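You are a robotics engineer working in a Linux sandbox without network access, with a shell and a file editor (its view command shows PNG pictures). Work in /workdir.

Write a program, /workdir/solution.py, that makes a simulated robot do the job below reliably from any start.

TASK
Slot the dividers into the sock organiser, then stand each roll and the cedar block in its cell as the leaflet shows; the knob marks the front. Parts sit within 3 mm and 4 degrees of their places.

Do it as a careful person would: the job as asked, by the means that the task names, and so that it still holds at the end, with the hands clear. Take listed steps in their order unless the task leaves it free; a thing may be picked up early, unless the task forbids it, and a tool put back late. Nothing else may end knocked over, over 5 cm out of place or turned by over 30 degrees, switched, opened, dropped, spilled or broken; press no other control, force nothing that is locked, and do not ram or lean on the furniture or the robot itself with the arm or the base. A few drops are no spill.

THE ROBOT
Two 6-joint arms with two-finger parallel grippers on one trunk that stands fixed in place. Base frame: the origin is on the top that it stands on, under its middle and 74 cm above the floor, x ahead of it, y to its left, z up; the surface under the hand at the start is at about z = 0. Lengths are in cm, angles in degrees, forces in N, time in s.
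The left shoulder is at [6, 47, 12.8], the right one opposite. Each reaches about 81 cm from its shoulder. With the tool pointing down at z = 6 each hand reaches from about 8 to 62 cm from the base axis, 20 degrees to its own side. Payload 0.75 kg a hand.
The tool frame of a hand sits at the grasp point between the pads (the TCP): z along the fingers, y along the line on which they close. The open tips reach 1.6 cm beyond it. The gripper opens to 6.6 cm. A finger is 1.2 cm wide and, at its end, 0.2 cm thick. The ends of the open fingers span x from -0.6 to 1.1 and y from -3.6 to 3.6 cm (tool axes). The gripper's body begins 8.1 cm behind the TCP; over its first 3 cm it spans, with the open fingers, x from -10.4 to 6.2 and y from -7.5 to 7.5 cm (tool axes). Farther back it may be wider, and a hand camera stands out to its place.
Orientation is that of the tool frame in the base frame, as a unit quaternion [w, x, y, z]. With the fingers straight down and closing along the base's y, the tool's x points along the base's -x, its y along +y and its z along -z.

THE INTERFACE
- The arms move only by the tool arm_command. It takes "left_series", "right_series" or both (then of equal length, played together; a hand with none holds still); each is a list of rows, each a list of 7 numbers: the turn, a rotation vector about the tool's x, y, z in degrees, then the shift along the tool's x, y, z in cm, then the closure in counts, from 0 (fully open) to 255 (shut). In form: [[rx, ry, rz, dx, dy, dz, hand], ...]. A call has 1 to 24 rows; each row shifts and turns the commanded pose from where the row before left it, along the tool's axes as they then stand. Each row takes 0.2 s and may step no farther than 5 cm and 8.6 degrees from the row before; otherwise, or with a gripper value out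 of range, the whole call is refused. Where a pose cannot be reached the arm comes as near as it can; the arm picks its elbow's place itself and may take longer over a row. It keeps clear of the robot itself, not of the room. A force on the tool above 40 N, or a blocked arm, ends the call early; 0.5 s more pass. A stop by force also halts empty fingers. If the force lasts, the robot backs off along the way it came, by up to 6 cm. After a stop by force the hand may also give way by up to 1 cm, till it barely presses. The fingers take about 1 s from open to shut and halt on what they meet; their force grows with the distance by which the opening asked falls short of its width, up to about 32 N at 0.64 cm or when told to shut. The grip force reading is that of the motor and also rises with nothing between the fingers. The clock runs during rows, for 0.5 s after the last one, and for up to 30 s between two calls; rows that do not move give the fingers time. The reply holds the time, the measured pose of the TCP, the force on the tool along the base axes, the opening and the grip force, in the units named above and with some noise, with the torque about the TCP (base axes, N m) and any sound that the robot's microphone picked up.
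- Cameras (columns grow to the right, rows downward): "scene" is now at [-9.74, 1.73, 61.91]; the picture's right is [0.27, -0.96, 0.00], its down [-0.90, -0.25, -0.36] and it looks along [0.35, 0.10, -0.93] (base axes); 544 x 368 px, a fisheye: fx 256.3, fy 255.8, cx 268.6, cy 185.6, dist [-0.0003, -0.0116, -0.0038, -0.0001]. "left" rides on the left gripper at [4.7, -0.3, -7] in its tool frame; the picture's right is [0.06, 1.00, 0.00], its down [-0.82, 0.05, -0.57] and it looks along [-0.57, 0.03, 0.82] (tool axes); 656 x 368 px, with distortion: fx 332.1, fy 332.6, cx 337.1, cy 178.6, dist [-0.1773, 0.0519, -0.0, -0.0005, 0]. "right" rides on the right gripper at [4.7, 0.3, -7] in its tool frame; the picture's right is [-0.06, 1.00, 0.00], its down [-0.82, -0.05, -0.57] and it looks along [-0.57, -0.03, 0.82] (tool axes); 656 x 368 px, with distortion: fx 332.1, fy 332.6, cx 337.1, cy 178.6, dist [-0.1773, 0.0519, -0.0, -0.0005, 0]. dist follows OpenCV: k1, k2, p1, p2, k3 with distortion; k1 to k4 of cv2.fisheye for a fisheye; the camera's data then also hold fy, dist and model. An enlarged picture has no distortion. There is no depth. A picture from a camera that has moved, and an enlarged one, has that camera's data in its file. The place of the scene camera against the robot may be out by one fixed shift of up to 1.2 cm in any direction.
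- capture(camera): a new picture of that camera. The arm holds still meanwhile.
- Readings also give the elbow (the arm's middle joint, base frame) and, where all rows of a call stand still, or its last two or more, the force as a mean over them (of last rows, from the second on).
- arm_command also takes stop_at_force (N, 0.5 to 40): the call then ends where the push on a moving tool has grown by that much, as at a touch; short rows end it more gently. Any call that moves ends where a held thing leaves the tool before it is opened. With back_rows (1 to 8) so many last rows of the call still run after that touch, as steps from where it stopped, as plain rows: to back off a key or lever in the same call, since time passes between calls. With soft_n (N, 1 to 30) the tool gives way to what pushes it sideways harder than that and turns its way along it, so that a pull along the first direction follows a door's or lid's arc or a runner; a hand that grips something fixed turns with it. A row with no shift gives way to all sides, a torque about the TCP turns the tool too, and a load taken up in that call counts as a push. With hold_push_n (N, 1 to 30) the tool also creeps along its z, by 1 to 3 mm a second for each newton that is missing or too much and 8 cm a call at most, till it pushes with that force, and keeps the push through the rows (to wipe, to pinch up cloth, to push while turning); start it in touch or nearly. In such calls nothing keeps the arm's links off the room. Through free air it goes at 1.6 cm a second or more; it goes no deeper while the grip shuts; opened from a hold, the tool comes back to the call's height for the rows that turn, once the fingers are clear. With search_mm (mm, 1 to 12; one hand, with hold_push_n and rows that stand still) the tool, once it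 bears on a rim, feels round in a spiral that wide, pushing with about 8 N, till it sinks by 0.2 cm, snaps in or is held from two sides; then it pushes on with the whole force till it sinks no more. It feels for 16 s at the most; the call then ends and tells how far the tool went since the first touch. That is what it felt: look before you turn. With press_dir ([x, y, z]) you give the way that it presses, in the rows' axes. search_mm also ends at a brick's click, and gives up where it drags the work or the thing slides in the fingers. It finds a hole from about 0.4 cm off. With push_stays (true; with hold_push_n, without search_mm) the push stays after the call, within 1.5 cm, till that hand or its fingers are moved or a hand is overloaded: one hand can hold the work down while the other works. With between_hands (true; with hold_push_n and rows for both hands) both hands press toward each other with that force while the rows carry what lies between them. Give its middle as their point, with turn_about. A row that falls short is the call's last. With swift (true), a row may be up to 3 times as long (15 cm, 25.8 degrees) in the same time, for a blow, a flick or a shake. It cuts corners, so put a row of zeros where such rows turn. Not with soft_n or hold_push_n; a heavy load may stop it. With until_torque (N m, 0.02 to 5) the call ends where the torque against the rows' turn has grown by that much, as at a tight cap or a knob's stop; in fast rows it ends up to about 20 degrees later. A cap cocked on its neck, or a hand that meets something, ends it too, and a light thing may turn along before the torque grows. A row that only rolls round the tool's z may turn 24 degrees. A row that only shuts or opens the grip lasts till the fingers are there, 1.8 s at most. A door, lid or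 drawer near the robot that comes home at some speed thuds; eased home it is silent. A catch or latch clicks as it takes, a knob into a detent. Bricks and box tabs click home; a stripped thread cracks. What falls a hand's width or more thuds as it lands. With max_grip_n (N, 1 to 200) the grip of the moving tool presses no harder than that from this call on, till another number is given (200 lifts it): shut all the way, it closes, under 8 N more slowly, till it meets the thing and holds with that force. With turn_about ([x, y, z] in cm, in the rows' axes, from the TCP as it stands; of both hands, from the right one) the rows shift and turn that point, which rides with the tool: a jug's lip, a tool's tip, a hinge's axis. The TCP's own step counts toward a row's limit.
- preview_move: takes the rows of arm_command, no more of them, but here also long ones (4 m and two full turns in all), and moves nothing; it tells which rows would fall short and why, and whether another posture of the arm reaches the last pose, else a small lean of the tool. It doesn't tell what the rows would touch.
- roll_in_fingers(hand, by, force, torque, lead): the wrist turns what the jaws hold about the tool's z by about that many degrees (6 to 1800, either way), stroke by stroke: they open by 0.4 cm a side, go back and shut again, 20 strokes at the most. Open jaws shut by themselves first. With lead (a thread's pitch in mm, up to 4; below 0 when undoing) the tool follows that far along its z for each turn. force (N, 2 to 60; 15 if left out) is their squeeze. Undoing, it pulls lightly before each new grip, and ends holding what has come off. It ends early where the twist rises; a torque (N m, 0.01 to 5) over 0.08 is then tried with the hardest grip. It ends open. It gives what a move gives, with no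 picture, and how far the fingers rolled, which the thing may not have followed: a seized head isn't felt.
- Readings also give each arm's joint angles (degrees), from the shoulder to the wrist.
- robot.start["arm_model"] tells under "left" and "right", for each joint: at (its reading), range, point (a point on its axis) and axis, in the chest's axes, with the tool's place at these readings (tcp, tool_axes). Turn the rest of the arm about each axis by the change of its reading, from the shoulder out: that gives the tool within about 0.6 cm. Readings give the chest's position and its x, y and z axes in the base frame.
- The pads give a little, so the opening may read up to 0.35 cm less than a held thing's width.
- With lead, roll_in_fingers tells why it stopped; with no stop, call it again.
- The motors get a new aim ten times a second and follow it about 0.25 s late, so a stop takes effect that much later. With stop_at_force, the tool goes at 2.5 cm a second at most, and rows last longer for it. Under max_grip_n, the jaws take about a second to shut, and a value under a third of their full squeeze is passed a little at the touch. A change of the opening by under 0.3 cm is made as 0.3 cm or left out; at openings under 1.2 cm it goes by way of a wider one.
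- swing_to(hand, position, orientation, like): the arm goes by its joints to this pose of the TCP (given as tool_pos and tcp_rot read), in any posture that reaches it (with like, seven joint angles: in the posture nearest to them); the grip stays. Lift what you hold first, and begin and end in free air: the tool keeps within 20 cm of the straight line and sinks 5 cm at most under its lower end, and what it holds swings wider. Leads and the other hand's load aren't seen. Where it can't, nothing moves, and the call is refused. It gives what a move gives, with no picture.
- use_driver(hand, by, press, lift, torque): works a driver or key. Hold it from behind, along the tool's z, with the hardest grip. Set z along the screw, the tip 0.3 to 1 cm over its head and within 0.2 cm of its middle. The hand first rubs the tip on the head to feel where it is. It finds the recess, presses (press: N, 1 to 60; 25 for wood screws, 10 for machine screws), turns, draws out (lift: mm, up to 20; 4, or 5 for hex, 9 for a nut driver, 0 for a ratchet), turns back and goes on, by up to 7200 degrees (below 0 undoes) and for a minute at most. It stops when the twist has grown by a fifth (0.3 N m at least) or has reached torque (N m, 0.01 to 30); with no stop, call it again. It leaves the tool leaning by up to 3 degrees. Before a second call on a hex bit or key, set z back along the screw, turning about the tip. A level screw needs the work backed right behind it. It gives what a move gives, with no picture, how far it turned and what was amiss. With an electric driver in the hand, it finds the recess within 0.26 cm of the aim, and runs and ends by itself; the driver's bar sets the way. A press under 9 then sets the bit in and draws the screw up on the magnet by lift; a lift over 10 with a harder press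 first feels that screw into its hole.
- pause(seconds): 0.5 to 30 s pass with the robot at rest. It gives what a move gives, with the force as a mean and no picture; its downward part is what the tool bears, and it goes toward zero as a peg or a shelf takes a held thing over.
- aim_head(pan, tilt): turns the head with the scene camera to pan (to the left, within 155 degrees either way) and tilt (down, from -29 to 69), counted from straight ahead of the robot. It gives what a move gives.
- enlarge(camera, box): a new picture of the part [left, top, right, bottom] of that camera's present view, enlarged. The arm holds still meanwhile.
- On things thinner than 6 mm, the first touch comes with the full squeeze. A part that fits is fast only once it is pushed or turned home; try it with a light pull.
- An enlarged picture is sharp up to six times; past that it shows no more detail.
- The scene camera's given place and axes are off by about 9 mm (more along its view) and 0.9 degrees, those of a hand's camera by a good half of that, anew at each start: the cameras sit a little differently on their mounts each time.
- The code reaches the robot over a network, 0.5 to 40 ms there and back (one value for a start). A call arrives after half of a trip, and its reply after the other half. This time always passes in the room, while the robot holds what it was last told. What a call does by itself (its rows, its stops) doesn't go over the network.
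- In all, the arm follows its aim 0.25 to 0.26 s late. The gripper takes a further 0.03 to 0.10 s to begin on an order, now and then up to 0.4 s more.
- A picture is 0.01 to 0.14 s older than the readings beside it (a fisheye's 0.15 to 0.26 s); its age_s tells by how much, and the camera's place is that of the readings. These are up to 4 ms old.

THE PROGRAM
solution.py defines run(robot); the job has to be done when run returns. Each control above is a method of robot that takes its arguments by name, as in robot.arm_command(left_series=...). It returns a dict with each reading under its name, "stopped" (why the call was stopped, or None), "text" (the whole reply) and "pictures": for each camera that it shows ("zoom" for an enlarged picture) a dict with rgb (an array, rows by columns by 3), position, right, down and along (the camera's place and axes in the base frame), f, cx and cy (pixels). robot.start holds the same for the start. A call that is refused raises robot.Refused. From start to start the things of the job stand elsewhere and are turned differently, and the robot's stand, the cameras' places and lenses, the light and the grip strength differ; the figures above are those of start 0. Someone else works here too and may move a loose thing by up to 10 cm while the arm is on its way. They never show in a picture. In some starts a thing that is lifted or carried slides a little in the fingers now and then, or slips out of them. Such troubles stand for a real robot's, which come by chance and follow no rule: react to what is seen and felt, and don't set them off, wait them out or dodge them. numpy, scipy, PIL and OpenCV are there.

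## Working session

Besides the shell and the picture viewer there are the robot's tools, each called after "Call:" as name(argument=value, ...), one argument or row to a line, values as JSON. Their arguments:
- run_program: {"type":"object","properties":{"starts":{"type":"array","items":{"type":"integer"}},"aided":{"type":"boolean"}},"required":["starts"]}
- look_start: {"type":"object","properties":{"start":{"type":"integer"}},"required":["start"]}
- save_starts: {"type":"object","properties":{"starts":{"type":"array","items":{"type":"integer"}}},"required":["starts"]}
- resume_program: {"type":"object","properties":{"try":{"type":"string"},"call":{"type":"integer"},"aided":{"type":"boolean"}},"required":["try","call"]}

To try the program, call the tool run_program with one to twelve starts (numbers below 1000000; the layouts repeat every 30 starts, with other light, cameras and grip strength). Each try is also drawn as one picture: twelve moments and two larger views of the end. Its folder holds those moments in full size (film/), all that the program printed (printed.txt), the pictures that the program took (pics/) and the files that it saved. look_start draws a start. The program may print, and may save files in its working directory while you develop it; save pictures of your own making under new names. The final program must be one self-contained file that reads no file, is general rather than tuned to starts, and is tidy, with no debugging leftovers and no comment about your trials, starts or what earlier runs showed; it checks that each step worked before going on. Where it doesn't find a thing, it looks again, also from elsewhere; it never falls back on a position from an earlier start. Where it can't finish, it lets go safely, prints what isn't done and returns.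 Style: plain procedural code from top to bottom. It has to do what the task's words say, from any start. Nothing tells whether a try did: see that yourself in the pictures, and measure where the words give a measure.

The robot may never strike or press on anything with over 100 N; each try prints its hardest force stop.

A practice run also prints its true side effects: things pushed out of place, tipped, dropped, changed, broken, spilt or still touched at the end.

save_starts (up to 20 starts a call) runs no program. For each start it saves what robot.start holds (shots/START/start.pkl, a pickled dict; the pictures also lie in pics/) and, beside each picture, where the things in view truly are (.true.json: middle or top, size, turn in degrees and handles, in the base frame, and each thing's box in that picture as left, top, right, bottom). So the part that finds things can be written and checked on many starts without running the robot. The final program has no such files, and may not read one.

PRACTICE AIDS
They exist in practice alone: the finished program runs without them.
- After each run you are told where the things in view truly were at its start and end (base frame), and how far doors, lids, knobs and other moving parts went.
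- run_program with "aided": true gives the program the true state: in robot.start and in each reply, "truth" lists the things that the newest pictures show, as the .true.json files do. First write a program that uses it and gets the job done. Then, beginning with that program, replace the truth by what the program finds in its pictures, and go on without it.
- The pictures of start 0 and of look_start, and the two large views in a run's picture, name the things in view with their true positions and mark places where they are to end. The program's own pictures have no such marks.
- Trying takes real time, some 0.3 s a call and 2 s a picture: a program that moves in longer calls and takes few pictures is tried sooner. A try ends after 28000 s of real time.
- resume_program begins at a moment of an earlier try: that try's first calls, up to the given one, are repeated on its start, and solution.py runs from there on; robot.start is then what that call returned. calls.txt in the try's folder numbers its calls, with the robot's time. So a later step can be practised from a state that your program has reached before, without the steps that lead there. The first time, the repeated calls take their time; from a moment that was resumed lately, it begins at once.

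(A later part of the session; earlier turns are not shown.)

```bash
cd /workdir && ls && wc -l src/*.py dev/*.py && cat src/00_head.py src/10_geometry.py src/20_arm.py
```

```text
build.sh
dev
pics
runs
shots
solution.py
src
start0
view
    62 src/00_head.py
    57 src/10_geometry.py
   174 src/20_arm.py
   155 src/30_shapes.py
   155 src/40_fit.py
   240 src/50_look.py
    41 src/55_leaflet.py
    98 src/60_plan.py
   163 src/70_act.py
    57 src/90_run.py
    20 dev/an1.py
     9 dev/an10.py
     8 dev/an11.py
    15 dev/an12.py
    17 dev/an2.py
    26 dev/an3.py
    10 dev/an4.py
    12 dev/an5.py
    10 dev/an6.py
    15 dev/an7.py
     5 dev/an8.py
    19 dev/an9.py
    33 dev/base.py
    25 dev/col1.py
    65 dev/collect.py
    32 dev/err1.py
    38 dev/exp1.py
    74 dev/exp2.py
    20 dev/exp3.py
    79 dev/exp4.py
    13 dev/exp5.py
    44 dev/exp6.py
    29 dev/exp7.py
    15 dev/fing0.py
    16 dev/fing1.py
    57 dev/fing2.py
    24 dev/g1.py
    74 dev/g2.py
    13 dev/grid.py
    16 dev/head0.py
    23 dev/hooks.py
    27 dev/kin.py
     9 dev/leaf1.py
    10 dev/leaf2.py
    18 dev/lib.py
    24 dev/logwrap.py
    10 dev/mont.py
    26 dev/org1.py
    28 dev/plan1.py
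    12 dev/plot.py
    16 dev/prof1.py
    25 dev/prof2.py
    21 dev/replay.py
    12 dev/srch1.py
    17 dev/summ.py
    52 dev/vis0.py
  2365 total
"""Slots the dividers into the sock organiser and stands the rolls in their cells.

Lengths are in cm, angles in degrees, poses are 4 x 4 matrices.
"""
import cv2
import numpy as np
from scipy.ndimage import binary_fill_holes, binary_opening
from scipy.optimize import linear_sum_assignment
from scipy.spatial import ConvexHull
from scipy.spatial.transform import Rotation

HANDS = ('left', 'right')
OTHER = dict(zip(HANDS, HANDS[::-1]))
JOINTS = [0, 1, 3, 4, 5, 6]
ARM_LENGTH = 59.8
FRICTION = np.array([0.14, 0.85, 0.45, 0.3, 0.25, 0.25])
SAG = np.array([0, 0, -0.4, 0, 0.1, 0])
STEERING = np.array([0.6, 0.6, 0.6, 2, 2, 2])
ARM_ERRORS = np.array([0.9, 0.5, 0.5, 2.5, 1.5, 2.5, *[0.12] * 3, *[0.4] * 3, *[0.6] * 3, *[0.06] * 3, *[0.15] * 3])
OPENING = 6.6
TIP = np.array([0.28, 0, 1.7])
FINGER = np.array([[0.78, 0, 1.7], [-0.22, 0, 1.7], [-2.3, 0.58, -4], [0.78, 0.17, 1.7], [1.51, 1.8, -2],
                   [-1, 3, -4], [2.1, 0.3, -4]])
KNUCKLE = np.array([[x, y, z] for x, z in ((1.7, -2.8), (2.2, -4), (1.5, -8), (-2.5, -8), (-1, -3)) for y in (0.9, 3.2)])
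CAMERA_BODY = np.array([[x, y, z] for x, z in ((2.6, -8.5), (6.8, -5.5), (8.5, -8), (4.3, -11)) for y in (-3, 3)])

INSIDE = (10.0, 14.0)
WALL, FLOOR, RIM = 1.0, 0.78, 5.8
PANEL = (1.37, 15.25, 8.72)
LONG_SLOTS = (-10 / 3, 10 / 3)
SHORT_SLOTS = (-7.0, 0.0, 7.0)
BOARD, BOARD_HEIGHT = 0.4, 5.0
CLEAR = 10.2
SEEN = 0.35
RELAY_COST = 6
GATES = {'long': (5.0,), 'short': (5.0, 2.5)}

# Radius, height and rounding of the rims.
SOCK, TIE, CEDAR = (2.53, 7.2, 0.95), (2.5, 7.6, 0.85), (2.32, 7.0, 0.35)

BRIGHT, DARK = (0.4, 0.4, 0.3), (-0.4, -0.4, -0.3)
CREAM, LILAC, WOOD = (1.2, 0.6, -0.9), (0.4, 0, 0.7), (1.0, 0, -0.9)

# Colours are logarithms of lightness, red to green and blue to green, against the organiser's grey floor.
# Drawn colours are against the leaflet's paper, with the pattern's contrast as a fourth figure.
# A tint weighs red, green and blue so that the thing stands out from what lies round it.
ROLLS = {
    'white': {'size': SOCK, 'colour': (0.1, 0.02, -0.09), 'drawn': (-0.33, 0, -0.05, 0.19), 'tint': (0.9, 0.4, -0.3)},
    'black': {'size': SOCK, 'colour': (-1.05, 0, -0.02), 'drawn': (-0.69, 0, 0, 0.21), 'tint': DARK},
    'yellow': {'size': SOCK, 'colour': (-0.35, 0.21, -0.81), 'drawn': (-0.83, 0.2, -0.8, 0.18), 'tint': (0.4, 0.6, -1)},
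    'green': {'size': SOCK, 'colour': (-0.6, -0.34, -0.38), 'drawn': (-1.13, -0.44, -0.38, 0.14), 'tint': (-0.5, 1.3, -0.9)},
    'cedar': {'size': CEDAR, 'colour': (-0.75, 0.42, -0.3), 'drawn': (-1.11, 0.41, -0.19, 0.02), 'tint': (1, -0.7, -0.3)},
    'purple': {'size': TIE, 'colour': (-0.6, 0.29, 0.5), 'drawn': (-1.1, 0.24, 0.53, 0.09), 'tint': (0.4, -1.4, 1)},
    'red': {'size': TIE, 'colour': (-0.65, 0.78, -0.03), 'drawn': (-1.17, 0.77, 0.04, 0.1), 'tint': (1, -1, 0)},
}
CONTENTS = ('white', 'white', 'black', 'black', 'yellow', 'green', 'cedar', 'purple', 'red')
EMPTY_CELL = (-0.72, -0.02, 0.04, 0.02)
WOOD_COLOUR = (-0.7, 0.33, -0.6)
PATCHES = (((33, 33), (23, 18)), ((33, 0), (23, 16)), ((33, -33), (23, 18)))
PARKED = {'left': (32, 40, 24), 'right': (34, -38, 24)}


# ---------------------------------------------------------------- frames

def turn(vector):
    """Rotation matrix of a rotation vector in degrees."""
    return cv2.Rodrigues(np.radians(np.asarray(vector, float)))[0]


def turn_vector(rotation):
    return Rotation.from_matrix(rotation).as_rotvec(degrees=True)


def frame(place=(0, 0, 0), rotation=np.eye(3)):
    pose = np.eye(4)
    pose[:3, :3] = rotation
    pose[:3, 3] = place
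    return pose


def level(x, y, z, yaw=0.0):
    return frame((x, y, z), turn((0, 0, yaw)))


def inverse(pose):
    return np.linalg.inv(pose)


def apply(pose, points):
    return np.asarray(points, float) @ pose[:3, :3].T + pose[:3, 3]


def nudge(pose, step):
    """Shift a pose and turn it about its own origin, both in base axes."""
    return frame(pose[:3, 3] + step[:3], turn(turn_vector(turn(step[3:]) @ pose[:3, :3])))


def raised(pose, height):
    return frame(pose[:3, 3] + (0, 0, height), pose[:3, :3])


def offset(pose, other):
    """The nudge that takes other to pose."""
    return np.r_[pose[:3, 3] - other[:3, 3], turn_vector(pose[:3, :3] @ other[:3, :3].T)]


def yaw_of(pose):
    return np.degrees(np.arctan2(pose[1, 0], pose[0, 0]))


def lean_of(pose):
    return np.degrees(np.arccos(np.clip(pose[2, 2], -1, 1)))


def tool_turn(yaw, tilt=0.0):
    """Fingers down, camera looking toward yaw; a tilt swings the fingers that way."""
    return turn((0, 0, yaw)) @ np.diag([-1.0, 1.0, -1.0]) @ turn((0, -tilt, 0))


# ---------------------------------------------------------------- the arms

def make_arm(start, hand):
    """An arm's kinematics, and a model of how its true pose differs from its readings.

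    The error holds joint offsets, a tool offset, a shift of the base and a remainder that changes with posture.
    """
    model, chest = start['arm_model'][hand], np.array(start['chest position'])
    w, x, y, z = start[hand + '_tcp_rot']
    tool = frame(start[hand + '_tool_pos'], Rotation.from_quat([x, y, z, w]).as_matrix())
    arm = {'name': hand, 'at': np.array(model['at'])[JOINTS], 'range': np.array(model['range'])[JOINTS],
           'points': np.array(model['point'])[JOINTS] + chest, 'axes': unit(np.array(model['axis'])[JOINTS]),
           'tool': frame(model['tcp'] + chest, turn(turn_vector(np.array(model['tool_axes']).T))),
           'error': np.zeros(len(ARM_ERRORS)), 'doubt': np.diag(ARM_ERRORS ** 2),
           'closure': 0, 'held': None, 'mount': inverse(tool) @ camera_pose(start['pictures'][hand])}
    arm['camera'] = {'carrier': arm}
    return arm


def forward(arm, angles):
    """Tool pose, its change per degree of each joint, and the joints' places."""
    rotation, shift = np.eye(3), np.zeros(3)
    axes, points = np.zeros((6, 3)), np.zeros((6, 3))
    for j in range(6):
        axes[j] = rotation @ arm['axes'][j]
        points[j] = rotation @ arm['points'][j] + shift
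        rotation = rotation @ turn(arm['axes'][j] * (angles[j] - arm['at'][j]))
        shift = points[j] - rotation @ arm['points'][j]
    pose = frame(shift, rotation) @ arm['tool']
    return pose, np.vstack([np.radians(np.cross(axes, pose[:3, 3] - points).T), axes.T]), points


def true_pose(arm, angles):
    """Where the tool truly is at these readings, and how that changes with the error model."""
    joints, tool, base, rest = np.split(arm['error'], (6, 12, 15))
    pose, rates, _ = forward(arm, angles + joints)
    pose = nudge(pose @ nudge(np.eye(4), tool), rest + np.r_[base, 0, 0, 0])
    return pose, np.hstack([rates, np.kron(np.eye(2), pose[:3, :3]), np.eye(6, 3), np.eye(6)])


def solve_joints(arm, pose):
    """Joint readings that truly give a tool pose, elbow up, or None if it is out of reach."""
    joints, tool, base, rest = np.split(arm['error'], (6, 12, 15))
    pose = nudge(pose, -rest - np.r_[base, 0, 0, 0]) @ inverse(nudge(np.eye(4), tool))
    wrist = apply(pose, apply(inverse(arm['tool']), arm['points'][4])) - arm['points'][1]
    if np.linalg.norm(wrist) > ARM_LENGTH:
        return None
    angles = np.array([np.degrees(np.arctan2(wrist[1], wrist[0])) * arm['axes'][0, 2], 10, 80, 0, 80, 0.0])
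    angles[5] = yaw_of(inverse(forward(arm, angles)[0]) @ pose) * np.sign(arm['axes'][5] @ arm['tool'][:3, 2])
    for _ in range(30):
        now, rates, _ = forward(arm, angles)
        miss = offset(pose, now)
        if np.abs(miss).max() < 1e-3:
            angles -= joints
            return angles if ((angles > arm['range'][:, 0] + 3) & (angles < arm['range'][:, 1] - 3)).all() else None
        step = np.linalg.solve(rates.T @ rates + 1e-5 * np.eye(6), rates.T @ miss)
        angles += step * min(1, 25 / np.abs(step).max())
        angles[2] = max(angles[2], arm['range'][2, 0] + 14)
    return None


def set_angles(arm, angles):
    """Move the arm's model, with its camera and what it holds, to these readings."""
    kept = np.r_[np.ones(15), np.full(6, 0.97 * np.exp(-np.linalg.norm(angles - arm.get('angles', angles)) / 20))]
    arm['error'] = arm['error'] * kept
    arm['doubt'] = arm['doubt'] * np.outer(kept, kept) + np.diag((1 - kept ** 2) * ARM_ERRORS ** 2)
    arm['angles'], arm['pose'] = angles, true_pose(arm, angles)[0]
    arm['camera']['pose'] = arm['pose'] @ arm['mount']
    if arm['held']:
        arm['held']['pose'] = arm['pose'] @ arm['held']['grip']


def take_readings(state, reply):
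    """Update both arms from a reply; the position reading refines the coarser joint angles."""
    for hand in HANDS:
        arm = state[hand]
        angles = np.array(reply[hand + '_joint angles'], float)[JOINTS]
        pose, rates, joints = forward(arm, angles)
        miss = np.array(reply[hand + '_tool_pos']) - pose[:3, 3]
        set_angles(arm, angles + rates[:3].T @ np.linalg.solve(rates[:3] @ rates[:3].T + 0.003 * np.eye(3), miss))
        arm['width'], arm['force'] = reply[hand + '_gripper_width'], np.array(reply[hand + '_ft_force'])
        arm['shape'] = arm_shape(arm['width'], apply(inverse(pose), joints))
        arm.setdefault('aim', arm['angles'])


def drive(state, arm, aims, pace=3.0, **options):
    """Send the arm's aim through joint postures, the TCP on straight lines; tells why it stopped, if it did."""
    rows, last = [], forward(arm, arm['aim'])[0]
    for aim in aims:
        begin, end = last[:3, 3], forward(arm, aim)[0][:3, 3]
        count = int(max(np.linalg.norm(end - begin) / pace, np.linalg.norm(aim - arm['aim']) / min(5, 2.5 * pace))) + 1
        for share in np.arange(1, count + 1) / count:
            rotation = forward(arm, arm['aim'] + share * (aim - arm['aim']))[0][:3, :3]
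            pose = frame(begin + share * (end - begin), rotation)
            step, last = inverse(last) @ pose, pose
            rows.append([*turn_vector(step[:3, :3]).tolist(), *step[:3, 3].tolist(), arm['closure']])
        arm['aim'] = aim
    for first in range(0, len(rows), 24):
        reply = state['robot'].arm_command(**{arm['name'] + '_series': rows[first:first + 24]}, **options)
        take_readings(state, reply)
        if reply['stopped']:
            arm['aim'] = arm['angles']
            return reply['stopped']
    return None


def set_opening(state, arm, width, **options):
    arm['closure'] = int(np.clip(round(255 * (1 - width / OPENING)), 0, 255))
    return drive(state, arm, [arm['aim']], **options)


def move(state, arm, poses, pace=3.0):
    """Go through tool poses, leading each joint by its friction; where they end shows how the aim has drifted."""
    aims, before = [], arm['angles']
    for pose in poses:
        angles = solve_joints(arm, pose)
        if angles is None:
            return 'out of reach'
        sense, before = np.clip(2 * (angles - before), -1, 1), angles
        aims.append(angles + SAG + FRICTION * sense)
    stopped = drive(state, arm, aims + aims[-1:], pace)
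    if not stopped:
        arm['aim'] = arm['aim'] + 0.4 * sense ** 2 * np.clip(arm['angles'] - before, -1, 1)
    return stopped


def lower(state, arm, pose, step, tolerance=0.3):
    """Go down to a pose in steps that steer over it; ends early where the tool bears on something."""
    lag, waits = 0.0, 0
    while waits < 7 and lag < (0.5 if arm['force'][2] > 8.5 else 1.8):
        miss, height = offset(pose, arm['pose']), arm['pose'][2, 3]
        down = miss[2] > -0.12
        astray = np.hypot(*miss[:2]) > (tolerance if down else 0.3) or np.linalg.norm(miss[3:]) > 2
        if down and not astray:
            return
        drop = 0 if down or astray else min(step, 0.05 - miss[2])
        change = np.clip(0.7 * miss, -STEERING, STEERING)
        change[2] = -drop
        aim = arm['aim'] + np.linalg.solve(true_pose(arm, arm['angles'])[1][:, :6], change)
        if drive(state, arm, [aim, aim]):
            return
        lag, waits = max(0, lag + drop - height + arm['pose'][2, 3]), waits + (drop == 0)


def drawn_in(arm, pose):
    """A pose, drawn toward the shoulder as far as it takes to reach it."""
    inward = unit((arm['points'][1] - pose[:3, 3]) * (1, 1, 0))
    ways = (frame(pose[:3, 3] + inward * length, pose[:3, :3]) for length in np.arange(0, 20, 0.25))
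    return next((way for way in ways if solve_joints(arm, way) is not None), pose)


def lift(state, arm, height):
    """Go straight up; the joints' friction is turned round first, so that the tool doesn't swerve."""
    return move(state, arm, [drawn_in(arm, raised(arm['pose'], share)) for share in (0.4, height / 2, height)], 1.5)


def lifted(pose, points, height=CLEAR):
    """A tool pose, raised till some points that ride with it clear all that stands on the table."""
    return raised(pose, max(0, height - apply(pose, points)[:, 2].min()))


def travel(state, arm, pose):
    """Up, over everything, and down to a pose."""
    held = arm['held']
    points = apply(held['grip'], held['shape']['corners']) if held else [TIP]
    return move(state, arm, [drawn_in(arm, lifted(end, points)) for end in (arm['pose'], pose)] + [pose])


def park(state, arm):
    pose = frame(PARKED[arm['name']], tool_turn(0))
    if np.linalg.norm(offset(pose, arm['pose'])[:3]) > 3:
        move(state, arm, [drawn_in(arm, lifted(arm['pose'], [TIP], height)) for height in (CLEAR, CLEAR + 5)] + [pose])
```

```bash
cd /workdir && cat src/30_shapes.py src/40_fit.py
```

```text
# ---------------------------------------------------------------- shapes

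def solid(corners):
    """Face planes of the convex hull of some points."""
    return np.unique(ConvexHull(corners).equations.round(6), axis=0)


def box_corners(low, high):
    return np.array([[x, y, z] for x in (low[0], high[0]) for y in (low[1], high[1]) for z in (low[2], high[2])])


def within(solids, points):
    return np.any([(points @ planes[:, :3].T + planes[:, 3]).max(axis=1) < 0 for planes in solids], axis=0)


def edge_rows(start, end, *traits):
    """Points along an edge, each with the edge's direction and other traits."""
    length = np.linalg.norm(end - start)
    count = max(1, round(length / 0.5))
    return [[start + (end - start) * (i + 0.5) / count, (end - start) / length, *traits] for i in range(count)]


def block_shape(boxes):
    """The solids and outer edges of a thing made of (low, high, tint) boxes."""
    solids = [solid(box_corners(low, high)) for low, high, _ in boxes]
    rows = []
    for low, high, tint in boxes:
        middle, half = np.add(low, high) / 2, np.subtract(high, low) / 2
        for axis in range(3):
            along, one, two = np.roll(np.eye(3), -axis, axis=0)
            for face, other in ((one, two), (one, -two), (-one, two), (-one, -two)):
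                centre = middle + (face + other) * half
                rows += edge_rows(centre - along * half, centre + along * half, face, other, tint)
    rows = np.array(rows)
    points, one, two = rows[:, 0], 0.05 * rows[:, 2], 0.05 * rows[:, 3]
    flush = within(solids, points + one - two) ^ within(solids, points - one + two)
    corner = within(solids, points + one + two)
    return {'solids': solids, 'edges': rows[flush == corner], 'corners': np.vstack([box_corners(*b[:2]) for b in boxes])}


def organiser_shape():
    """Origin under the middle of the inside; x runs from the knob to the back."""
    deep, wide = INSIDE
    boxes = [((-deep, -wide - WALL, 0), (deep + WALL, wide + WALL, FLOOR), (0, 0, 0)),
             ((deep, -wide, FLOOR), (deep + WALL, wide, RIM), CREAM),
             ((-deep - PANEL[0], -PANEL[1], 0), (-deep, PANEL[1], PANEL[2]), LILAC),
             ((-deep - 4, -1.3, 3), (-deep - PANEL[0], 1.3, 5.8), (0, 0, 0))]
    for side in (-wide - WALL, wide):
        boxes.append(((-deep, side, FLOOR), (deep + WALL, side + WALL, RIM), CREAM))
    for side in (-wide, wide - 0.5):
        for x in LONG_SLOTS:
            for rib in (x - 0.68, x + 0.23):
                boxes.append(((rib, side, FLOOR), (rib + 0.45, side + 0.5, RIM - 0.2), BRIGHT))
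    shape = block_shape(boxes)
    edges = shape['edges']
    rib_tops = (np.abs(edges[:, 0, 2] - RIM + 0.2) < 0.01) & (np.abs(edges[:, 1, 2]) < 0.5)
    shape['edges'] = edges[edges[:, 4].any(axis=1) & ~rib_tops]
    return shape


def divider_shape(length, notches, side):
    """Origin in the middle; x runs along it, and the notches open toward z on that side."""
    thick, high = BOARD / 2, BOARD_HEIGHT / 2
    cuts = np.r_[-length / 2, np.add.outer(notches, (-0.24, 0.24)).ravel(), length / 2].reshape(-1, 2)
    boxes = [((-length / 2, -thick, min(0, -side * high)), (length / 2, thick, max(0, -side * high)), WOOD)]
    boxes += [((a, -thick, min(0, side * high)), (b, thick, max(0, side * high)), WOOD) for a, b in cuts]
    probes = np.array([[x, 0, 1.5] for x in np.linspace(1 - length / 2, length / 2 - 1, 8)])
    return {**block_shape(boxes), 'height': BOARD_HEIGHT, 'probes': probes, 'colour': WOOD_COLOUR,
            'width': BOARD, 'approach': 2.4, 'release': 1.6}


def roll_shape(kind):
    """Origin in the middle, z along the axis."""
    (radius, height, rounding), colour, tint = (ROLLS[kind][trait] for trait in ('size', 'colour', 'tint'))
    around = np.radians(np.arange(0, 360, 22.5))
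    corners = np.array([[radius * np.cos(a), radius * np.sin(a), z] for a in around for z in (-height / 2, height / 2)])
    return {'solids': [solid(corners * 0.96)], 'corners': corners, 'radius': radius, 'height': height,
            'rounding': rounding, 'slack': 0.035, 'tint': tint, 'probes': corners[1::4] * (0.6, 0.6, 0.8), 'colour': colour,
            'width': 2 * radius, 'approach': OPENING, 'release': 2 * radius + 0.8}


def arm_shape(width, joints):
    """The fingers' outlines as their own camera sees them, and the bulk of the arm, in the tool's frame."""
    cube = box_corners((-3, -3, -3), (3, 3, 3))
    solids = [solid(box_corners((-10.4, -7.5, -13), (3, 7.5, -8.1))), solid(CAMERA_BODY + (0.6, 0, -0.9))]
    solids += [solid(np.vstack([cube + a, cube + b])) for a, b in zip(joints[1:5], [*joints[2:5], (0, 0, -12)])]
    rows = []
    for side in (1, -1):
        corners = (FINGER + (0, width / 2, 0)) * (1, side, 1)
        for a, b in ((0, 1), (0, 1), (1, 2), (3, 4)):
            rows += edge_rows(corners[a], corners[b], unit(corners.mean(axis=0) - corners[a]), DARK)
        solids += [solid(corners), solid((KNUCKLE + (0, width / 2, 0)) * (1, side, 1))]
    return {'solids': solids, 'outline': np.array(rows)}


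def unit(vectors):
    return vectors / np.maximum(np.linalg.norm(vectors, axis=-1, keepdims=True), 1e-9)


def roll_outline(shape, eye):
    """The silhouette of a cylinder with rounded rims."""
    radius, half = shape['radius'] - shape['rounding'], shape['height'] / 2 - shape['rounding']
    bearing = np.arctan2(eye[1], eye[0])
    graze = np.arccos(min(1, shape['radius'] / max(np.hypot(*eye[:2]), 1e-6)))
    rim = np.radians(np.arange(0, 360, 12.0))
    around = np.r_[rim, rim, np.repeat((bearing - graze, bearing + graze), 12)]
    heights = np.r_[np.repeat((half, -half), len(rim)), np.tile(np.linspace(-half, half, 12), 2)]
    outward = np.c_[np.cos(around), np.sin(around), 0 * around]
    points = outward * radius + np.outer(heights, (0, 0, 1))
    on_rim = np.arange(len(around)) < 2 * len(rim)
    along = np.where(on_rim[:, None], np.cross((0, 0, 1), outward), (0, 0, 1))
    normals = unit(np.cross(along, eye - points))
    normals *= np.sign((normals * outward).sum(axis=1))[:, None]
    keep = np.where(on_rim, normals[:, 2] * heights >= 0, graze > 0)
    rows = np.stack([points + shape['rounding'] * normals, along, -normals, np.tile(shape['tint'], (len(points), 1))], axis=1)
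    return rows[keep]


def outline(thing, eye):
    """Edge points that face the eye: place, direction, the way into the face, and tint."""
    pose, shape = thing['pose'], thing['shape']
    eye = apply(inverse(pose), eye)
    if 'radius' in shape:
        rows = roll_outline(shape, eye)
    elif 'outline' in shape:
        rows = shape['outline'].copy()
    else:
        points, along, one, two, tint = shape['edges'].transpose(1, 0, 2)
        sight = unit(eye - points)
        facing = np.array([(sight * one).sum(axis=1), (sight * two).sum(axis=1)])
        upward = np.array([one @ pose[2, :3], two @ pose[2, :3]])
        crease = facing.min(axis=0) > 0.03
        first = np.where(crease, upward[0] > upward[1], facing[0] > facing[1])
        keep = np.where(crease, upward.max(axis=0) > 0.8, facing.max(axis=0) > 0.03)
        rows = np.stack([points, along, -np.where(first[:, None], two, one),
                         np.where(crease[:, None], BRIGHT, tint)], axis=1)[keep]
    rows[:, :3] = rows[:, :3] @ pose[:3, :3].T
    rows[:, 0] += pose[:3, 3]
    return rows


def hidden(eye, points, things, margin=-0.03):
    """Which points lie behind one of the things, grown by the margin."""
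    covered = np.zeros(len(points), bool)
    for thing in things:
        local = inverse(thing['pose'])
        start, rays = apply(local, eye), (points - eye) @ local[:3, :3].T
        for planes in thing['shape']['solids']:
            closing = rays @ planes[:, :3].T + 1e-12
            meet = (margin - planes[:, 3] - planes[:, :3] @ start) / closing
            enter = np.where(closing < 0, meet, 0).max(axis=1, initial=0)
            covered |= enter < np.where(closing > 0, meet, 1).min(axis=1, initial=1)
    return covered


# ---------------------------------------------------------------- fitting shapes to pictures

def camera_pose(picture):
    axes = np.array([picture['right'], picture['down'], picture['along']]).T
    return frame(picture['position'], turn(turn_vector(axes)))


def project(picture, camera, points):
    """Pixels of world points; those far outside the field of view land off the picture."""
    local = (np.asarray(points, float) - camera[:3, 3]) @ camera[:3, :3]
    flat = local[..., :2] / np.maximum(local[..., 2:], 0.01)
    square = (flat ** 2).sum(axis=-1, keepdims=True) + 1e-12
    if picture.get('model') == 'fisheye':
        angle = np.arctan(np.sqrt(square))
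        flat = flat * angle * np.polyval([*picture['dist'][::-1], 1], angle ** 2) / np.sqrt(square)
    elif 'dist' in picture:
        k1, k2, p1, p2, k3 = picture['dist']
        square = np.minimum(square, 3)
        flat = flat * (np.polyval([k3, k2, k1, 1], square) + 2 * flat @ [[p2], [p1]]) + square * (p2, p1)
    return flat * (picture['f'], picture.get('fy', picture['f'])) + (picture['cx'], picture['cy'])


def in_picture(picture, spots, border=3):
    return ((spots > border) & (spots < np.array(picture['rgb'].shape[1::-1]) - 1 - border)).all(axis=-1)


def colours_at(picture, spots):
    if 'smooth' not in picture:
        picture['smooth'] = cv2.GaussianBlur(picture['rgb'].astype(np.float32), (0, 0), 0.7)
    spots = np.asarray(spots, np.float32)
    rows = spots.reshape(-1, spots.shape[-2], 2)
    found = cv2.remap(picture['smooth'], rows, None, cv2.INTER_CUBIC, borderMode=cv2.BORDER_REPLICATE)
    return found.reshape(*spots.shape[:-1], 3)


def edge_peaks(picture, spots, normals, tints, reach):
    """Offsets and strengths of the best few steps toward the tint along each normal."""
    step = 0.5 if reach < 12 else 1.0
    offsets = np.arange(-reach - 2, reach + 2.01, step)
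    line = spots[:, None] + offsets[:, None] * normals[:, None]
    aside = (normals[:, ::-1] * (1, -1))[:, None]
    colours = sum(colours_at(picture, line + k * aside) for k in (-3, -1.5, 0, 1.5, 3)) / 5
    values, gap = (colours * tints[:, None]).sum(axis=2), round(1 / step)
    slope = values[:, 2 * gap:] - values[:, :-2 * gap]
    before, here, after = slope[:, :-2], slope[:, 1:-1], slope[:, 2:]
    contrast = here / (colours.mean(axis=2)[:, gap + 1:-gap - 1] + 30)
    strength = np.where((here >= before) & (here > after), np.tanh(np.maximum(contrast - 0.02, 0) / 0.08), 0)
    places = offsets[gap + 1:-gap - 1] + 0.5 * step * (before - after) / np.minimum(before - 2 * here + after, -1e-6)
    best = np.argsort(-strength, axis=1)[:, :2 + int(reach / 8)]
    return np.take_along_axis(places, best, 1), np.take_along_axis(strength, best, 1)


def rides_on(body, carrier):
    return body is carrier or (body.get('carrier') is not None and rides_on(body['carrier'], carrier))


def visible_edges(view, thing, scenery):
    camera = view['camera']['pose']
    rows = outline(thing, camera[:3, 3])
    rows = rows[in_picture(view, project(view, camera, rows[:, 0]))]
    others = [other for other in scenery if other is not thing]
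    hands = [other for other in others if 'angles' in other and not rides_on(thing, other)]
    covered = hidden(camera[:3, 3], rows[:, 0] + 0.08 * rows[:, 2], others)
    if thing.get('kind') in ('organiser', 'long', 'short'):
        covered |= hidden(camera[:3, 3], rows[:, 0] + 0.08 * rows[:, 2], [thing])
    return rows[~(covered | hidden(camera[:3, 3], rows[:, 0], hands, 0.15))]


def measure_edges(view, thing, scenery, free, doubt):
    """For a thing's visible edge points: their motion per free parameter, and the edges found near them."""
    camera = view['camera']['pose']
    points, along, inward, tints = visible_edges(view, thing, scenery).transpose(1, 0, 2)
    if len(points) == 0:
        return None
    spots = project(view, camera, points)
    motion = (project(view, camera, points[:, None] + 0.01 * np.eye(3)) - spots[:, None]) / 0.01
    normals = unit(np.einsum('ni,nij->nj', along, motion))[:, ::-1] * (1, -1)
    normals *= np.sign(np.einsum('ni,nij,nj->n', inward, motion, normals))[:, None]
    pull = np.einsum('nij,nj->ni', motion, normals)
    rates = []
    for body, spread in free:
        sign = int(rides_on(thing, body)) - int(rides_on(view['camera'], body))
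        rates.append(sign * np.c_[pull, np.radians(np.cross(points - body['pose'][:3, 3], pull))] @ spread)
    rates = np.hstack(rates)
    noise = np.hypot(0.6, thing['shape'].get('slack', 0.015) * np.linalg.norm(pull, axis=1))
    reach = np.clip(np.max(3 * doubt * np.linalg.norm(rates, axis=1) + 4 * noise), 4, 100)
    places, strength = edge_peaks(view, spots, normals, tints, np.ceil(reach))
    padding = ((0, 0), (0, 14 - places.shape[1]))
    return rates / noise[:, None], np.pad(places / noise[:, None], padding), np.pad(strength, padding)


def match_edges(rates, places, strength, cloud, origin, scales):
    """Let a cloud of guesses slide onto the nearest edges; gives them with their scores."""
    used = strength.any(axis=0)
    places, strength = places[:, used].astype(np.float32), strength[:, used].astype(np.float32)
    squares = (rates[:, :, None] * rates[:, None]).reshape(len(rates), -1)
    for scale in scales:
        miss = (places - (cloud @ rates.T).astype(np.float32)[..., None]) / np.float32(scale)
        pull = strength / (1 + miss * miss) ** 2
        weight = pull.sum(axis=2) * 0.3 / scale ** 2
        stiffness = (weight @ squares).reshape(-1, rates.shape[1], rates.shape[1]) + np.eye(rates.shape[1])
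        force = ((pull * miss).sum(axis=2) * 0.3 / scale) @ rates - cloud - origin
        cloud = cloud + np.linalg.solve(stiffness, force[..., None])[..., 0]
    agreement = (strength / (1 + miss * miss)).max(axis=2, initial=0)
    return cloud, agreement, stiffness


def shift_bodies(bodies, free, change):
    for body, spread in free:
        motion = nudge(body['pose'], spread @ change[:spread.shape[1]]) @ inverse(body['pose'])
        change = change[spread.shape[1]:]
        for other in bodies:
            if rides_on(other, body):
                other['pose'] = motion @ other['pose']


def fit(views, things, scenery, free, guesses=120):
    """Move the free bodies, each within its spread, till the things' edges lie on those in the views.

    Each thing gets 'seen', its count of edge points in view, and 'support', the share of them that were found.
    """
    bodies = list({id(b): b for b in [*scenery, *things, *(v['camera'] for v in views), *(b for b, _ in free)]}.values())
    count = sum(spread.shape[1] for _, spread in free)
    total, random = np.zeros(count), np.random.default_rng(0)
    for thing in things:
        thing['seen'], thing['support'] = 0, 0.0
    for doubt, tries in ((1, guesses), (0.25, guesses // 3), (0, 1), (0, 1)):
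        parts = [(thing, measure_edges(view, thing, scenery, free, doubt)) for view in views for thing in things]
        parts = [(thing, part) for thing, part in parts if part is not None]
        if not parts:
            return np.eye(count)
        rates, places, strength = (np.vstack([part[i] for _, part in parts]) for i in range(3))
        cloud = np.zeros((1, count))
        if tries > 1:
            some = random.permutation(len(rates))[:350]
            for doubt in (doubt, 0.7 * doubt):
                stir = random.normal(size=(tries, count)) * doubt * (random.random((tries, count)) < 0.8)
                cloud = cloud[:1] + stir * (np.arange(tries) > 0)[:, None]
                cloud, agreement, _ = match_edges(rates[some], places[some], strength[some], cloud, total, (8, 6, 4, 3, 2, 2))
                cloud = cloud[[np.argmax(agreement.sum(axis=1) - 0.7 * ((cloud + total) ** 2).sum(axis=1))]]
        cloud, agreement, stiffness = match_edges(rates, places, strength, cloud, total, (2.5, 2, 1.5, 1.5, 1.5))
        shift_bodies(bodies, free, cloud[0])
        total += cloud[0]
    owners = np.concatenate([[id(thing)] * len(part[0]) for thing, part in parts])
    for thing in things:
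        mine = agreement[0, owners == id(thing)]
        thing['seen'], thing['support'] = len(mine), mine.sum() / max(len(mine), 1)
    return np.linalg.inv(stiffness[0])


def spread_of(shift, angle, axes=np.eye(3)):
    """Standard errors of a pose along and about the given axes."""
    return np.kron(np.eye(2), axes) * np.r_[np.broadcast_to(shift, 3), np.broadcast_to(angle, 3)]
```

```bash
cd /workdir && cat src/50_look.py src/55_leaflet.py
```

```text
# ---------------------------------------------------------------- looking

def scenery_of(state):
    return [state['left'], state['right'], *(thing for thing in state['things'] if 'pose' in thing)]


def take_picture(state, name, points=None):
    """A camera's picture, or an enlarged one of the part that shows some points, with its camera attached."""
    robot = state['robot']
    camera = state['eye'] if name == 'scene' else state[name]['camera']
    if points is None:
        view = dict(robot.capture(camera=name)['pictures'][name])
    else:
        lens = robot.start['pictures'][name]
        spots, size = project(lens, camera['pose'], points), np.array(lens['rgb'].shape[1::-1])
        middle = np.clip((spots.min(axis=0) + spots.max(axis=0)) / 2, 20, size - 20)
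        half = np.maximum(np.ptp(spots, axis=0) / 2 + 4, size[0] / 12)
        box = np.clip([middle - half, middle + half], 0, size).ravel().round()
        view = dict(robot.enlarge(camera=name, box=box.astype(int).tolist())['pictures']['zoom'])
    if name == 'scene':
        camera['pose'] = camera['correction'] @ camera_pose(view)
    view['camera'] = camera
    return view


def corners_of(things):
    return np.vstack([apply(thing['pose'], thing['shape']['corners']) for thing in things])


def standing_spread(shift, angle):
    """The freedom of a thing that stays on its support."""
    return spread_of(shift, angle)[:, [0, 1, 5]]


def observe(state, views, things, free, guesses=80):
    """Fit things to views and learn from it where the hands truly are; gives each free body's remaining doubt."""
    arms = [arm for arm in (state[hand] for hand in HANDS)
            if any(rides_on(body, arm) for body in things + [view['camera'] for view in views])]
    before = [true_pose(arm, arm['angles']) for arm in arms]
    roots = [np.linalg.cholesky(rates @ arm['doubt'] @ rates.T) for arm, (_, rates) in zip(arms, before)]
    free = list(zip(arms, roots)) + free
    left = fit(views, things, scenery_of(state), free, guesses)
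    doubts = []
    for _, spread in free:
        size = spread.shape[1]
        doubts.append(spread @ left[:size, :size] @ spread.T)
        left = left[size:, size:]
    trusted = sum(thing['support'] * thing['seen'] for thing in things) > 0.45 * sum(thing['seen'] for thing in things)
    for arm, (pose, rates), root, doubt in zip(arms, before, roots, doubts):
        if trusted:
            gain = arm['doubt'] @ rates.T @ np.linalg.inv(root @ root.T)
            arm['error'] = arm['error'] + gain @ offset(arm['pose'], pose)
            arm['doubt'] = arm['doubt'] - gain @ (root @ root.T - doubt) @ gain.T
            if arm['held']:
                arm['held']['grip'] = inverse(arm['pose']) @ arm['held']['pose']
        set_angles(arm, arm['angles'])
    return doubts[len(arms):]


def slopes_of(view, blur):
    """The picture's colour gradients, relative to its local brightness."""
    if ('slopes', blur) not in view:
        smooth = cv2.GaussianBlur(view['rgb'].astype(np.float32), (0, 0), blur)
        slopes = np.stack(np.gradient(smooth, axis=(1, 0)), axis=2)
        view['slopes', blur] = slopes * (2.5 * blur / (smooth.mean(axis=2) + 30))[..., None, None]
    return view['slopes', blur]


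def colour_code(rgb, grey):
    logs = np.log((rgb + 2) / (grey + 2))
    return np.stack([logs.mean(axis=-1), logs[..., 0] - logs[..., 1], logs[..., 2] - logs[..., 1]], axis=-1)


def likeness(code, colour):
    return np.exp(-0.5 * (((code - colour) / (0.4, 0.12, 0.15)) ** 2).sum(axis=-1))


def pixels_at(view, image, points):
    """An image's values where points fall in a view, and which of them lie in it."""
    spots = project(view, view['camera']['pose'], points)
    inside = in_picture(view, spots)
    spots = (spots * inside[..., None]).round().astype(int)
    return image[spots[..., 1], spots[..., 0]], inside


def search(view, shape, poses, reach, step, grey=None):
    """Slide a shape over the table round each pose; gives the best poses, by outline and colour, with their scores."""
    camera = view['camera']['pose']
    grid = np.mgrid[-reach[0]:reach[0]:step, -reach[1]:reach[1]:step, 0:1].reshape(3, -1).T
    scale = view['f'] / np.linalg.norm(poses[0][:3, 3] - camera[:3, 3])
    slopes = slopes_of(view, max(0.8, round(0.6 * step * scale) / 2))
    if grey is not None:
        fitting = likeness(colour_code(cv2.blur(view['rgb'].astype(np.float32), (3, 3)), grey), shape['colour'])
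    found = []
    for pose in poses:
        shifts, weights = grid, np.ones(len(grid))
        if grey is not None:
            values, inside = pixels_at(view, fitting, apply(pose, shape['probes']) + grid[:, None])
            weights = np.minimum(2 * (values * inside).mean(axis=1), 1)
            shifts, weights = grid[weights > 0.5], weights[weights > 0.5]
        if len(shifts) == 0:
            continue
        trial = {'shape': shape, 'pose': pose}
        rows = outline(trial, camera[:3, 3])
        if 'edges' in shape:
            rows = rows[~hidden(camera[:3, 3], rows[:, 0] + 0.08 * rows[:, 2], [trial])]
        points, along, inward, tints = rows[::1 + len(rows) // 120].transpose(1, 0, 2)
        middle = project(view, camera, points)
        normals = unit(project(view, camera, points + 0.01 * along) - middle)[:, ::-1] * (1, -1)
        normals *= np.sign(((project(view, camera, points + 0.01 * inward) - middle) * normals).sum(axis=1))[:, None]
        values, inside = pixels_at(view, slopes, points + shifts[:, None])
        contrast = np.einsum('snij,ni,nj->sn', values, normals, tints)
        scores = (np.tanh(np.maximum(contrast, 0) / 0.1) * inside).mean(axis=1) * weights
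        for _ in range(8):
            best = np.argmax(scores)
            found.append((scores[best], frame(shifts[best]) @ pose))
            scores[np.linalg.norm(shifts - shifts[best], axis=1) < 2] = 0
    return sorted(found, key=lambda candidate: -candidate[0])


def depth_in(points, thing):
    """How deep each point lies in a thing; below zero outside it."""
    local = apply(inverse(thing['pose']), points)
    return -np.min([(local @ planes[:, :3].T + planes[:, 3]).max(axis=1) for planes in thing['shape']['solids']], axis=0)


def table_view(state, middle, reach):
    """The scene camera's enlarged picture of a patch of the table."""
    return take_picture(state, 'scene', box_corners((*np.subtract(middle, reach), 0), (*np.add(middle, reach), 8)))


def set_pose(state, body, pose):
    """Put a body at a pose, with all that rides on it."""
    for thing in state['things']:
        if thing is not body and rides_on(thing, body):
            thing['pose'] = pose @ inverse(body['pose']) @ thing['pose']
    body['pose'] = pose


def learn_grey(state, view):
    """Take the organiser's bare floor as a camera's measure for colours."""
    floor = apply(state['organiser']['pose'], [[x, y, FLOOR] for x in range(-4, 7, 2) for y in range(-8, 9, 2)])
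    colours, inside = pixels_at(view, view['rgb'], floor)
    inside &= ~hidden(view['camera']['pose'][:3, 3], floor + (0, 0, 0.1), scenery_of(state))
    view['camera']['grey'] = np.median(colours[inside], axis=0)


def find_organiser(state):
    """Find the organiser and, the first time, the error of the scene camera by it."""
    organiser, eye = state['organiser'], state['eye']
    known, first = [organiser['pose']] if 'grey' in eye else [], 'grey' not in eye
    view = take_picture(state, 'scene')
    turned = [level(35, 0, 0, yaw) for yaw in range(-32, 33, 4)]
    for pose in known + [pose for _, pose in search(view, organiser['shape'], turned, (20, 25), 1.0)[:3]]:
        set_pose(state, organiser, pose)
        view = take_picture(state, 'scene', corners_of([organiser]))
        free = [(organiser, standing_spread(2, 4))] + [(eye, spread_of(0.6, 0.6))] * first
        fit([view], [organiser], scenery_of(state), free)
        if organiser['support'] > 0.55:
            if first:
                eye['correction'] = eye['pose'] @ inverse(camera_pose(view))
                state['backdrop'] = organiser['pose'] @ level(INSIDE[0] + WALL + 1.5, 0, 0)
                learn_grey(state, view)
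            return True
    return False


def evidence(state, views, thing):
    """How well a thing that has just been fitted to some views shows in them, by its outline and a roll by its colour."""
    if thing['kind'] not in ROLLS:
        return 0.85 * thing['support']
    others, matches = [other for other in scenery_of(state) if other is not thing], []
    probes = apply(thing['pose'], thing['shape']['probes'])
    for view in views:
        colours, inside = pixels_at(view, cv2.blur(view['rgb'].astype(np.float32), (5, 5)), probes)
        inside &= ~hidden(view['camera']['pose'][:3, 3], probes, others, 0.1)
        matches += list(likeness(colour_code(colours[inside], view['camera']['grey']), thing['shape']['colour']))
    thing['match'] = np.mean(matches) if matches else 0.0
    return 1.2 * thing['support'] * min(1, 2 * np.mean(matches or [0]))


def resting_poses(thing, middle):
    """The ways in which a thing can stand on the table."""
    yaws = [0] if thing['kind'] in ROLLS else range(0, 180, 3)
    return [level(*middle, 0.4 + thing['shape']['height'] / 2, yaw) for yaw in yaws]


def try_pose(state, views, thing, pose):
    """Fit a thing near a pose and tell how well it shows there; it keeps the pose that the fit gives."""
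    thing['pose'] = pose
    fit(views, [thing], scenery_of(state), [(thing, standing_spread(0.25, 0.7))], 20)
    return evidence(state, views, thing)


def find_things(state, views):
    """Search the views, each of a patch of the table, for the things without a pose."""
    for kind in dict.fromkeys(thing['kind'] for thing in state['things']):
        lost = [thing for thing in state['things'] if thing['kind'] == kind and 'pose' not in thing]
        if not lost:
            continue
        trial, found = {'kind': kind, 'shape': lost[0]['shape']}, []
        for view, (middle, reach) in zip(views, PATCHES):
            found += search(view, trial['shape'], resting_poses(trial, middle), reach, 0.35, view['camera']['grey'])
        poses = [thing['last'] for thing in lost if 'last' in thing]
        for _, pose in sorted(found, key=lambda candidate: -candidate[0]):
            if len(poses) < 4 + 2 * len(lost) and all(np.linalg.norm(offset(pose, other)[:3]) > 1.5 for other in poses):
                poses += [pose] if is_free(state, trial['shape'], pose) else []
        rated = [(try_pose(state, views, trial, pose), trial['pose']) for pose in poses]
        print('rated', kind, [(round(float(r), 2), q[:2, 3].round().tolist()) for r, q in rated])
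        for rating, pose in sorted(rated, key=lambda candidate: -candidate[0]):
            if lost and rating > SEEN and is_free(state, trial['shape'], pose):
                lost.pop(0)['pose'] = pose


def is_free(state, shape, pose):
    """Whether a shape can be at a pose: in front of the backdrop, and not in another thing."""
    return clearance(state, apply(pose, shape['probes']), None) > (0.5 if 'radius' in shape else -0.1)


def forget(thing):
    thing.update(last=thing.pop('pose'), carrier=None, placed=False)


def survey(state):
    """With the arms out of the way, find again whatever is no longer where it was."""
    for hand in HANDS:
        park(state, state[hand])
    if not find_organiser(state):
        return False
    views = [table_view(state, middle, reach) for middle, reach in PATCHES]
    known = [thing for thing in state['things'][1:] if 'pose' in thing]
    ratings = [try_pose(state, views, thing, thing['pose']) for thing in known]
    print('ratings', [(t['kind'], round(float(r), 2)) for t, r in zip(known, ratings)])
    for thing, rating in zip(known, ratings):
        if rating < (0.25 if thing.get('placed') else 0.55):
            forget(thing)
    find_things(state, views)
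    return True


# ---------------------------------------------------------------- the leaflet

def dark_panels(rgb):
    """Dark four-cornered drawings on light paper, each straightened to 40 pixels a cell with a margin of one cell."""
    grey = rgb.mean(axis=2)
    paper = cv2.morphologyEx(cv2.blur(grey, (3, 3)), cv2.MORPH_CLOSE, np.ones((121, 121), np.uint8))
    for share in (0.72, 0.64, 0.8):
        mask = binary_fill_holes(binary_opening(grey < share * paper, np.ones((3, 3))))
        mask = binary_opening(mask, np.ones((9, 9))).astype(np.uint8)
        for contour in cv2.findContours(mask, cv2.RETR_EXTERNAL, cv2.CHAIN_APPROX_SIMPLE)[0]:
            hull = cv2.convexHull(contour)
            corners = cv2.approxPolyDP(hull, 0.03 * cv2.arcLength(hull, True), True)[:, 0].astype(np.float32)
            if len(corners) == 4 and cv2.contourArea(contour) > max(2000, 0.8 * cv2.contourArea(hull)):
                corners = np.roll(corners, -np.argmin(corners.sum(axis=1)), axis=0)
                flatten = cv2.getPerspectiveTransform(corners, np.float32([(40, 40), (200, 40), (200, 160), (40, 160)]))
                yield cv2.warpPerspective(rgb, flatten, (240, 200), borderMode=cv2.BORDER_REPLICATE)


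def read_panel(panel):
    """Match the cells of a drawing from above, its knob at the bottom, to the things; gives the misfit and their cells."""
    strip = panel[169:178].mean(axis=(0, 2))
    if strip[114:126].mean() > 0.87 * min(strip[70:105].mean(), strip[135:170].mean()):
        return np.inf, []
    paper = np.median(panel[169:178, 50:190], axis=(0, 1))
    cells = [(row, column) for column in range(4) for row in range(3)]
    patches = [panel[53 + 40 * row:67 + 40 * row, 53 + 40 * column:67 + 40 * column] for row, column in cells]
    codes = np.array([[*colour_code(patch.mean(axis=(0, 1)), paper), np.log(patch.mean(axis=2) + 2).std()] for patch in patches])
    kinds = CONTENTS + (None,) * (len(cells) - len(CONTENTS))
    drawn = np.array([ROLLS[kind]['drawn'] if kind else EMPTY_CELL for kind in kinds])
    misfit = (((drawn[:, None] - codes) / (0.2, 0.12, 0.15, 0.08)) ** 2).sum(axis=2)
    order = linear_sum_assignment(misfit)[1]
    return misfit[range(len(kinds)), order].max(), [cells[i] for i in order[:len(CONTENTS)]]


def read_leaflet(view):
    """The cell of each roll, as x and y in the organiser, or None if the view doesn't show them."""
    panels = list(dark_panels(view['rgb'].astype(np.float32)))
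    misfit, cells = min((read_panel(side) for panel in panels for side in (panel, panel[::-1, ::-1])), default=(np.inf, []))
    return [((1 - row) * 2 * INSIDE[0] / 3, (1.5 - column) * INSIDE[1] / 2) for row, column in cells] if misfit < 12 else None
```

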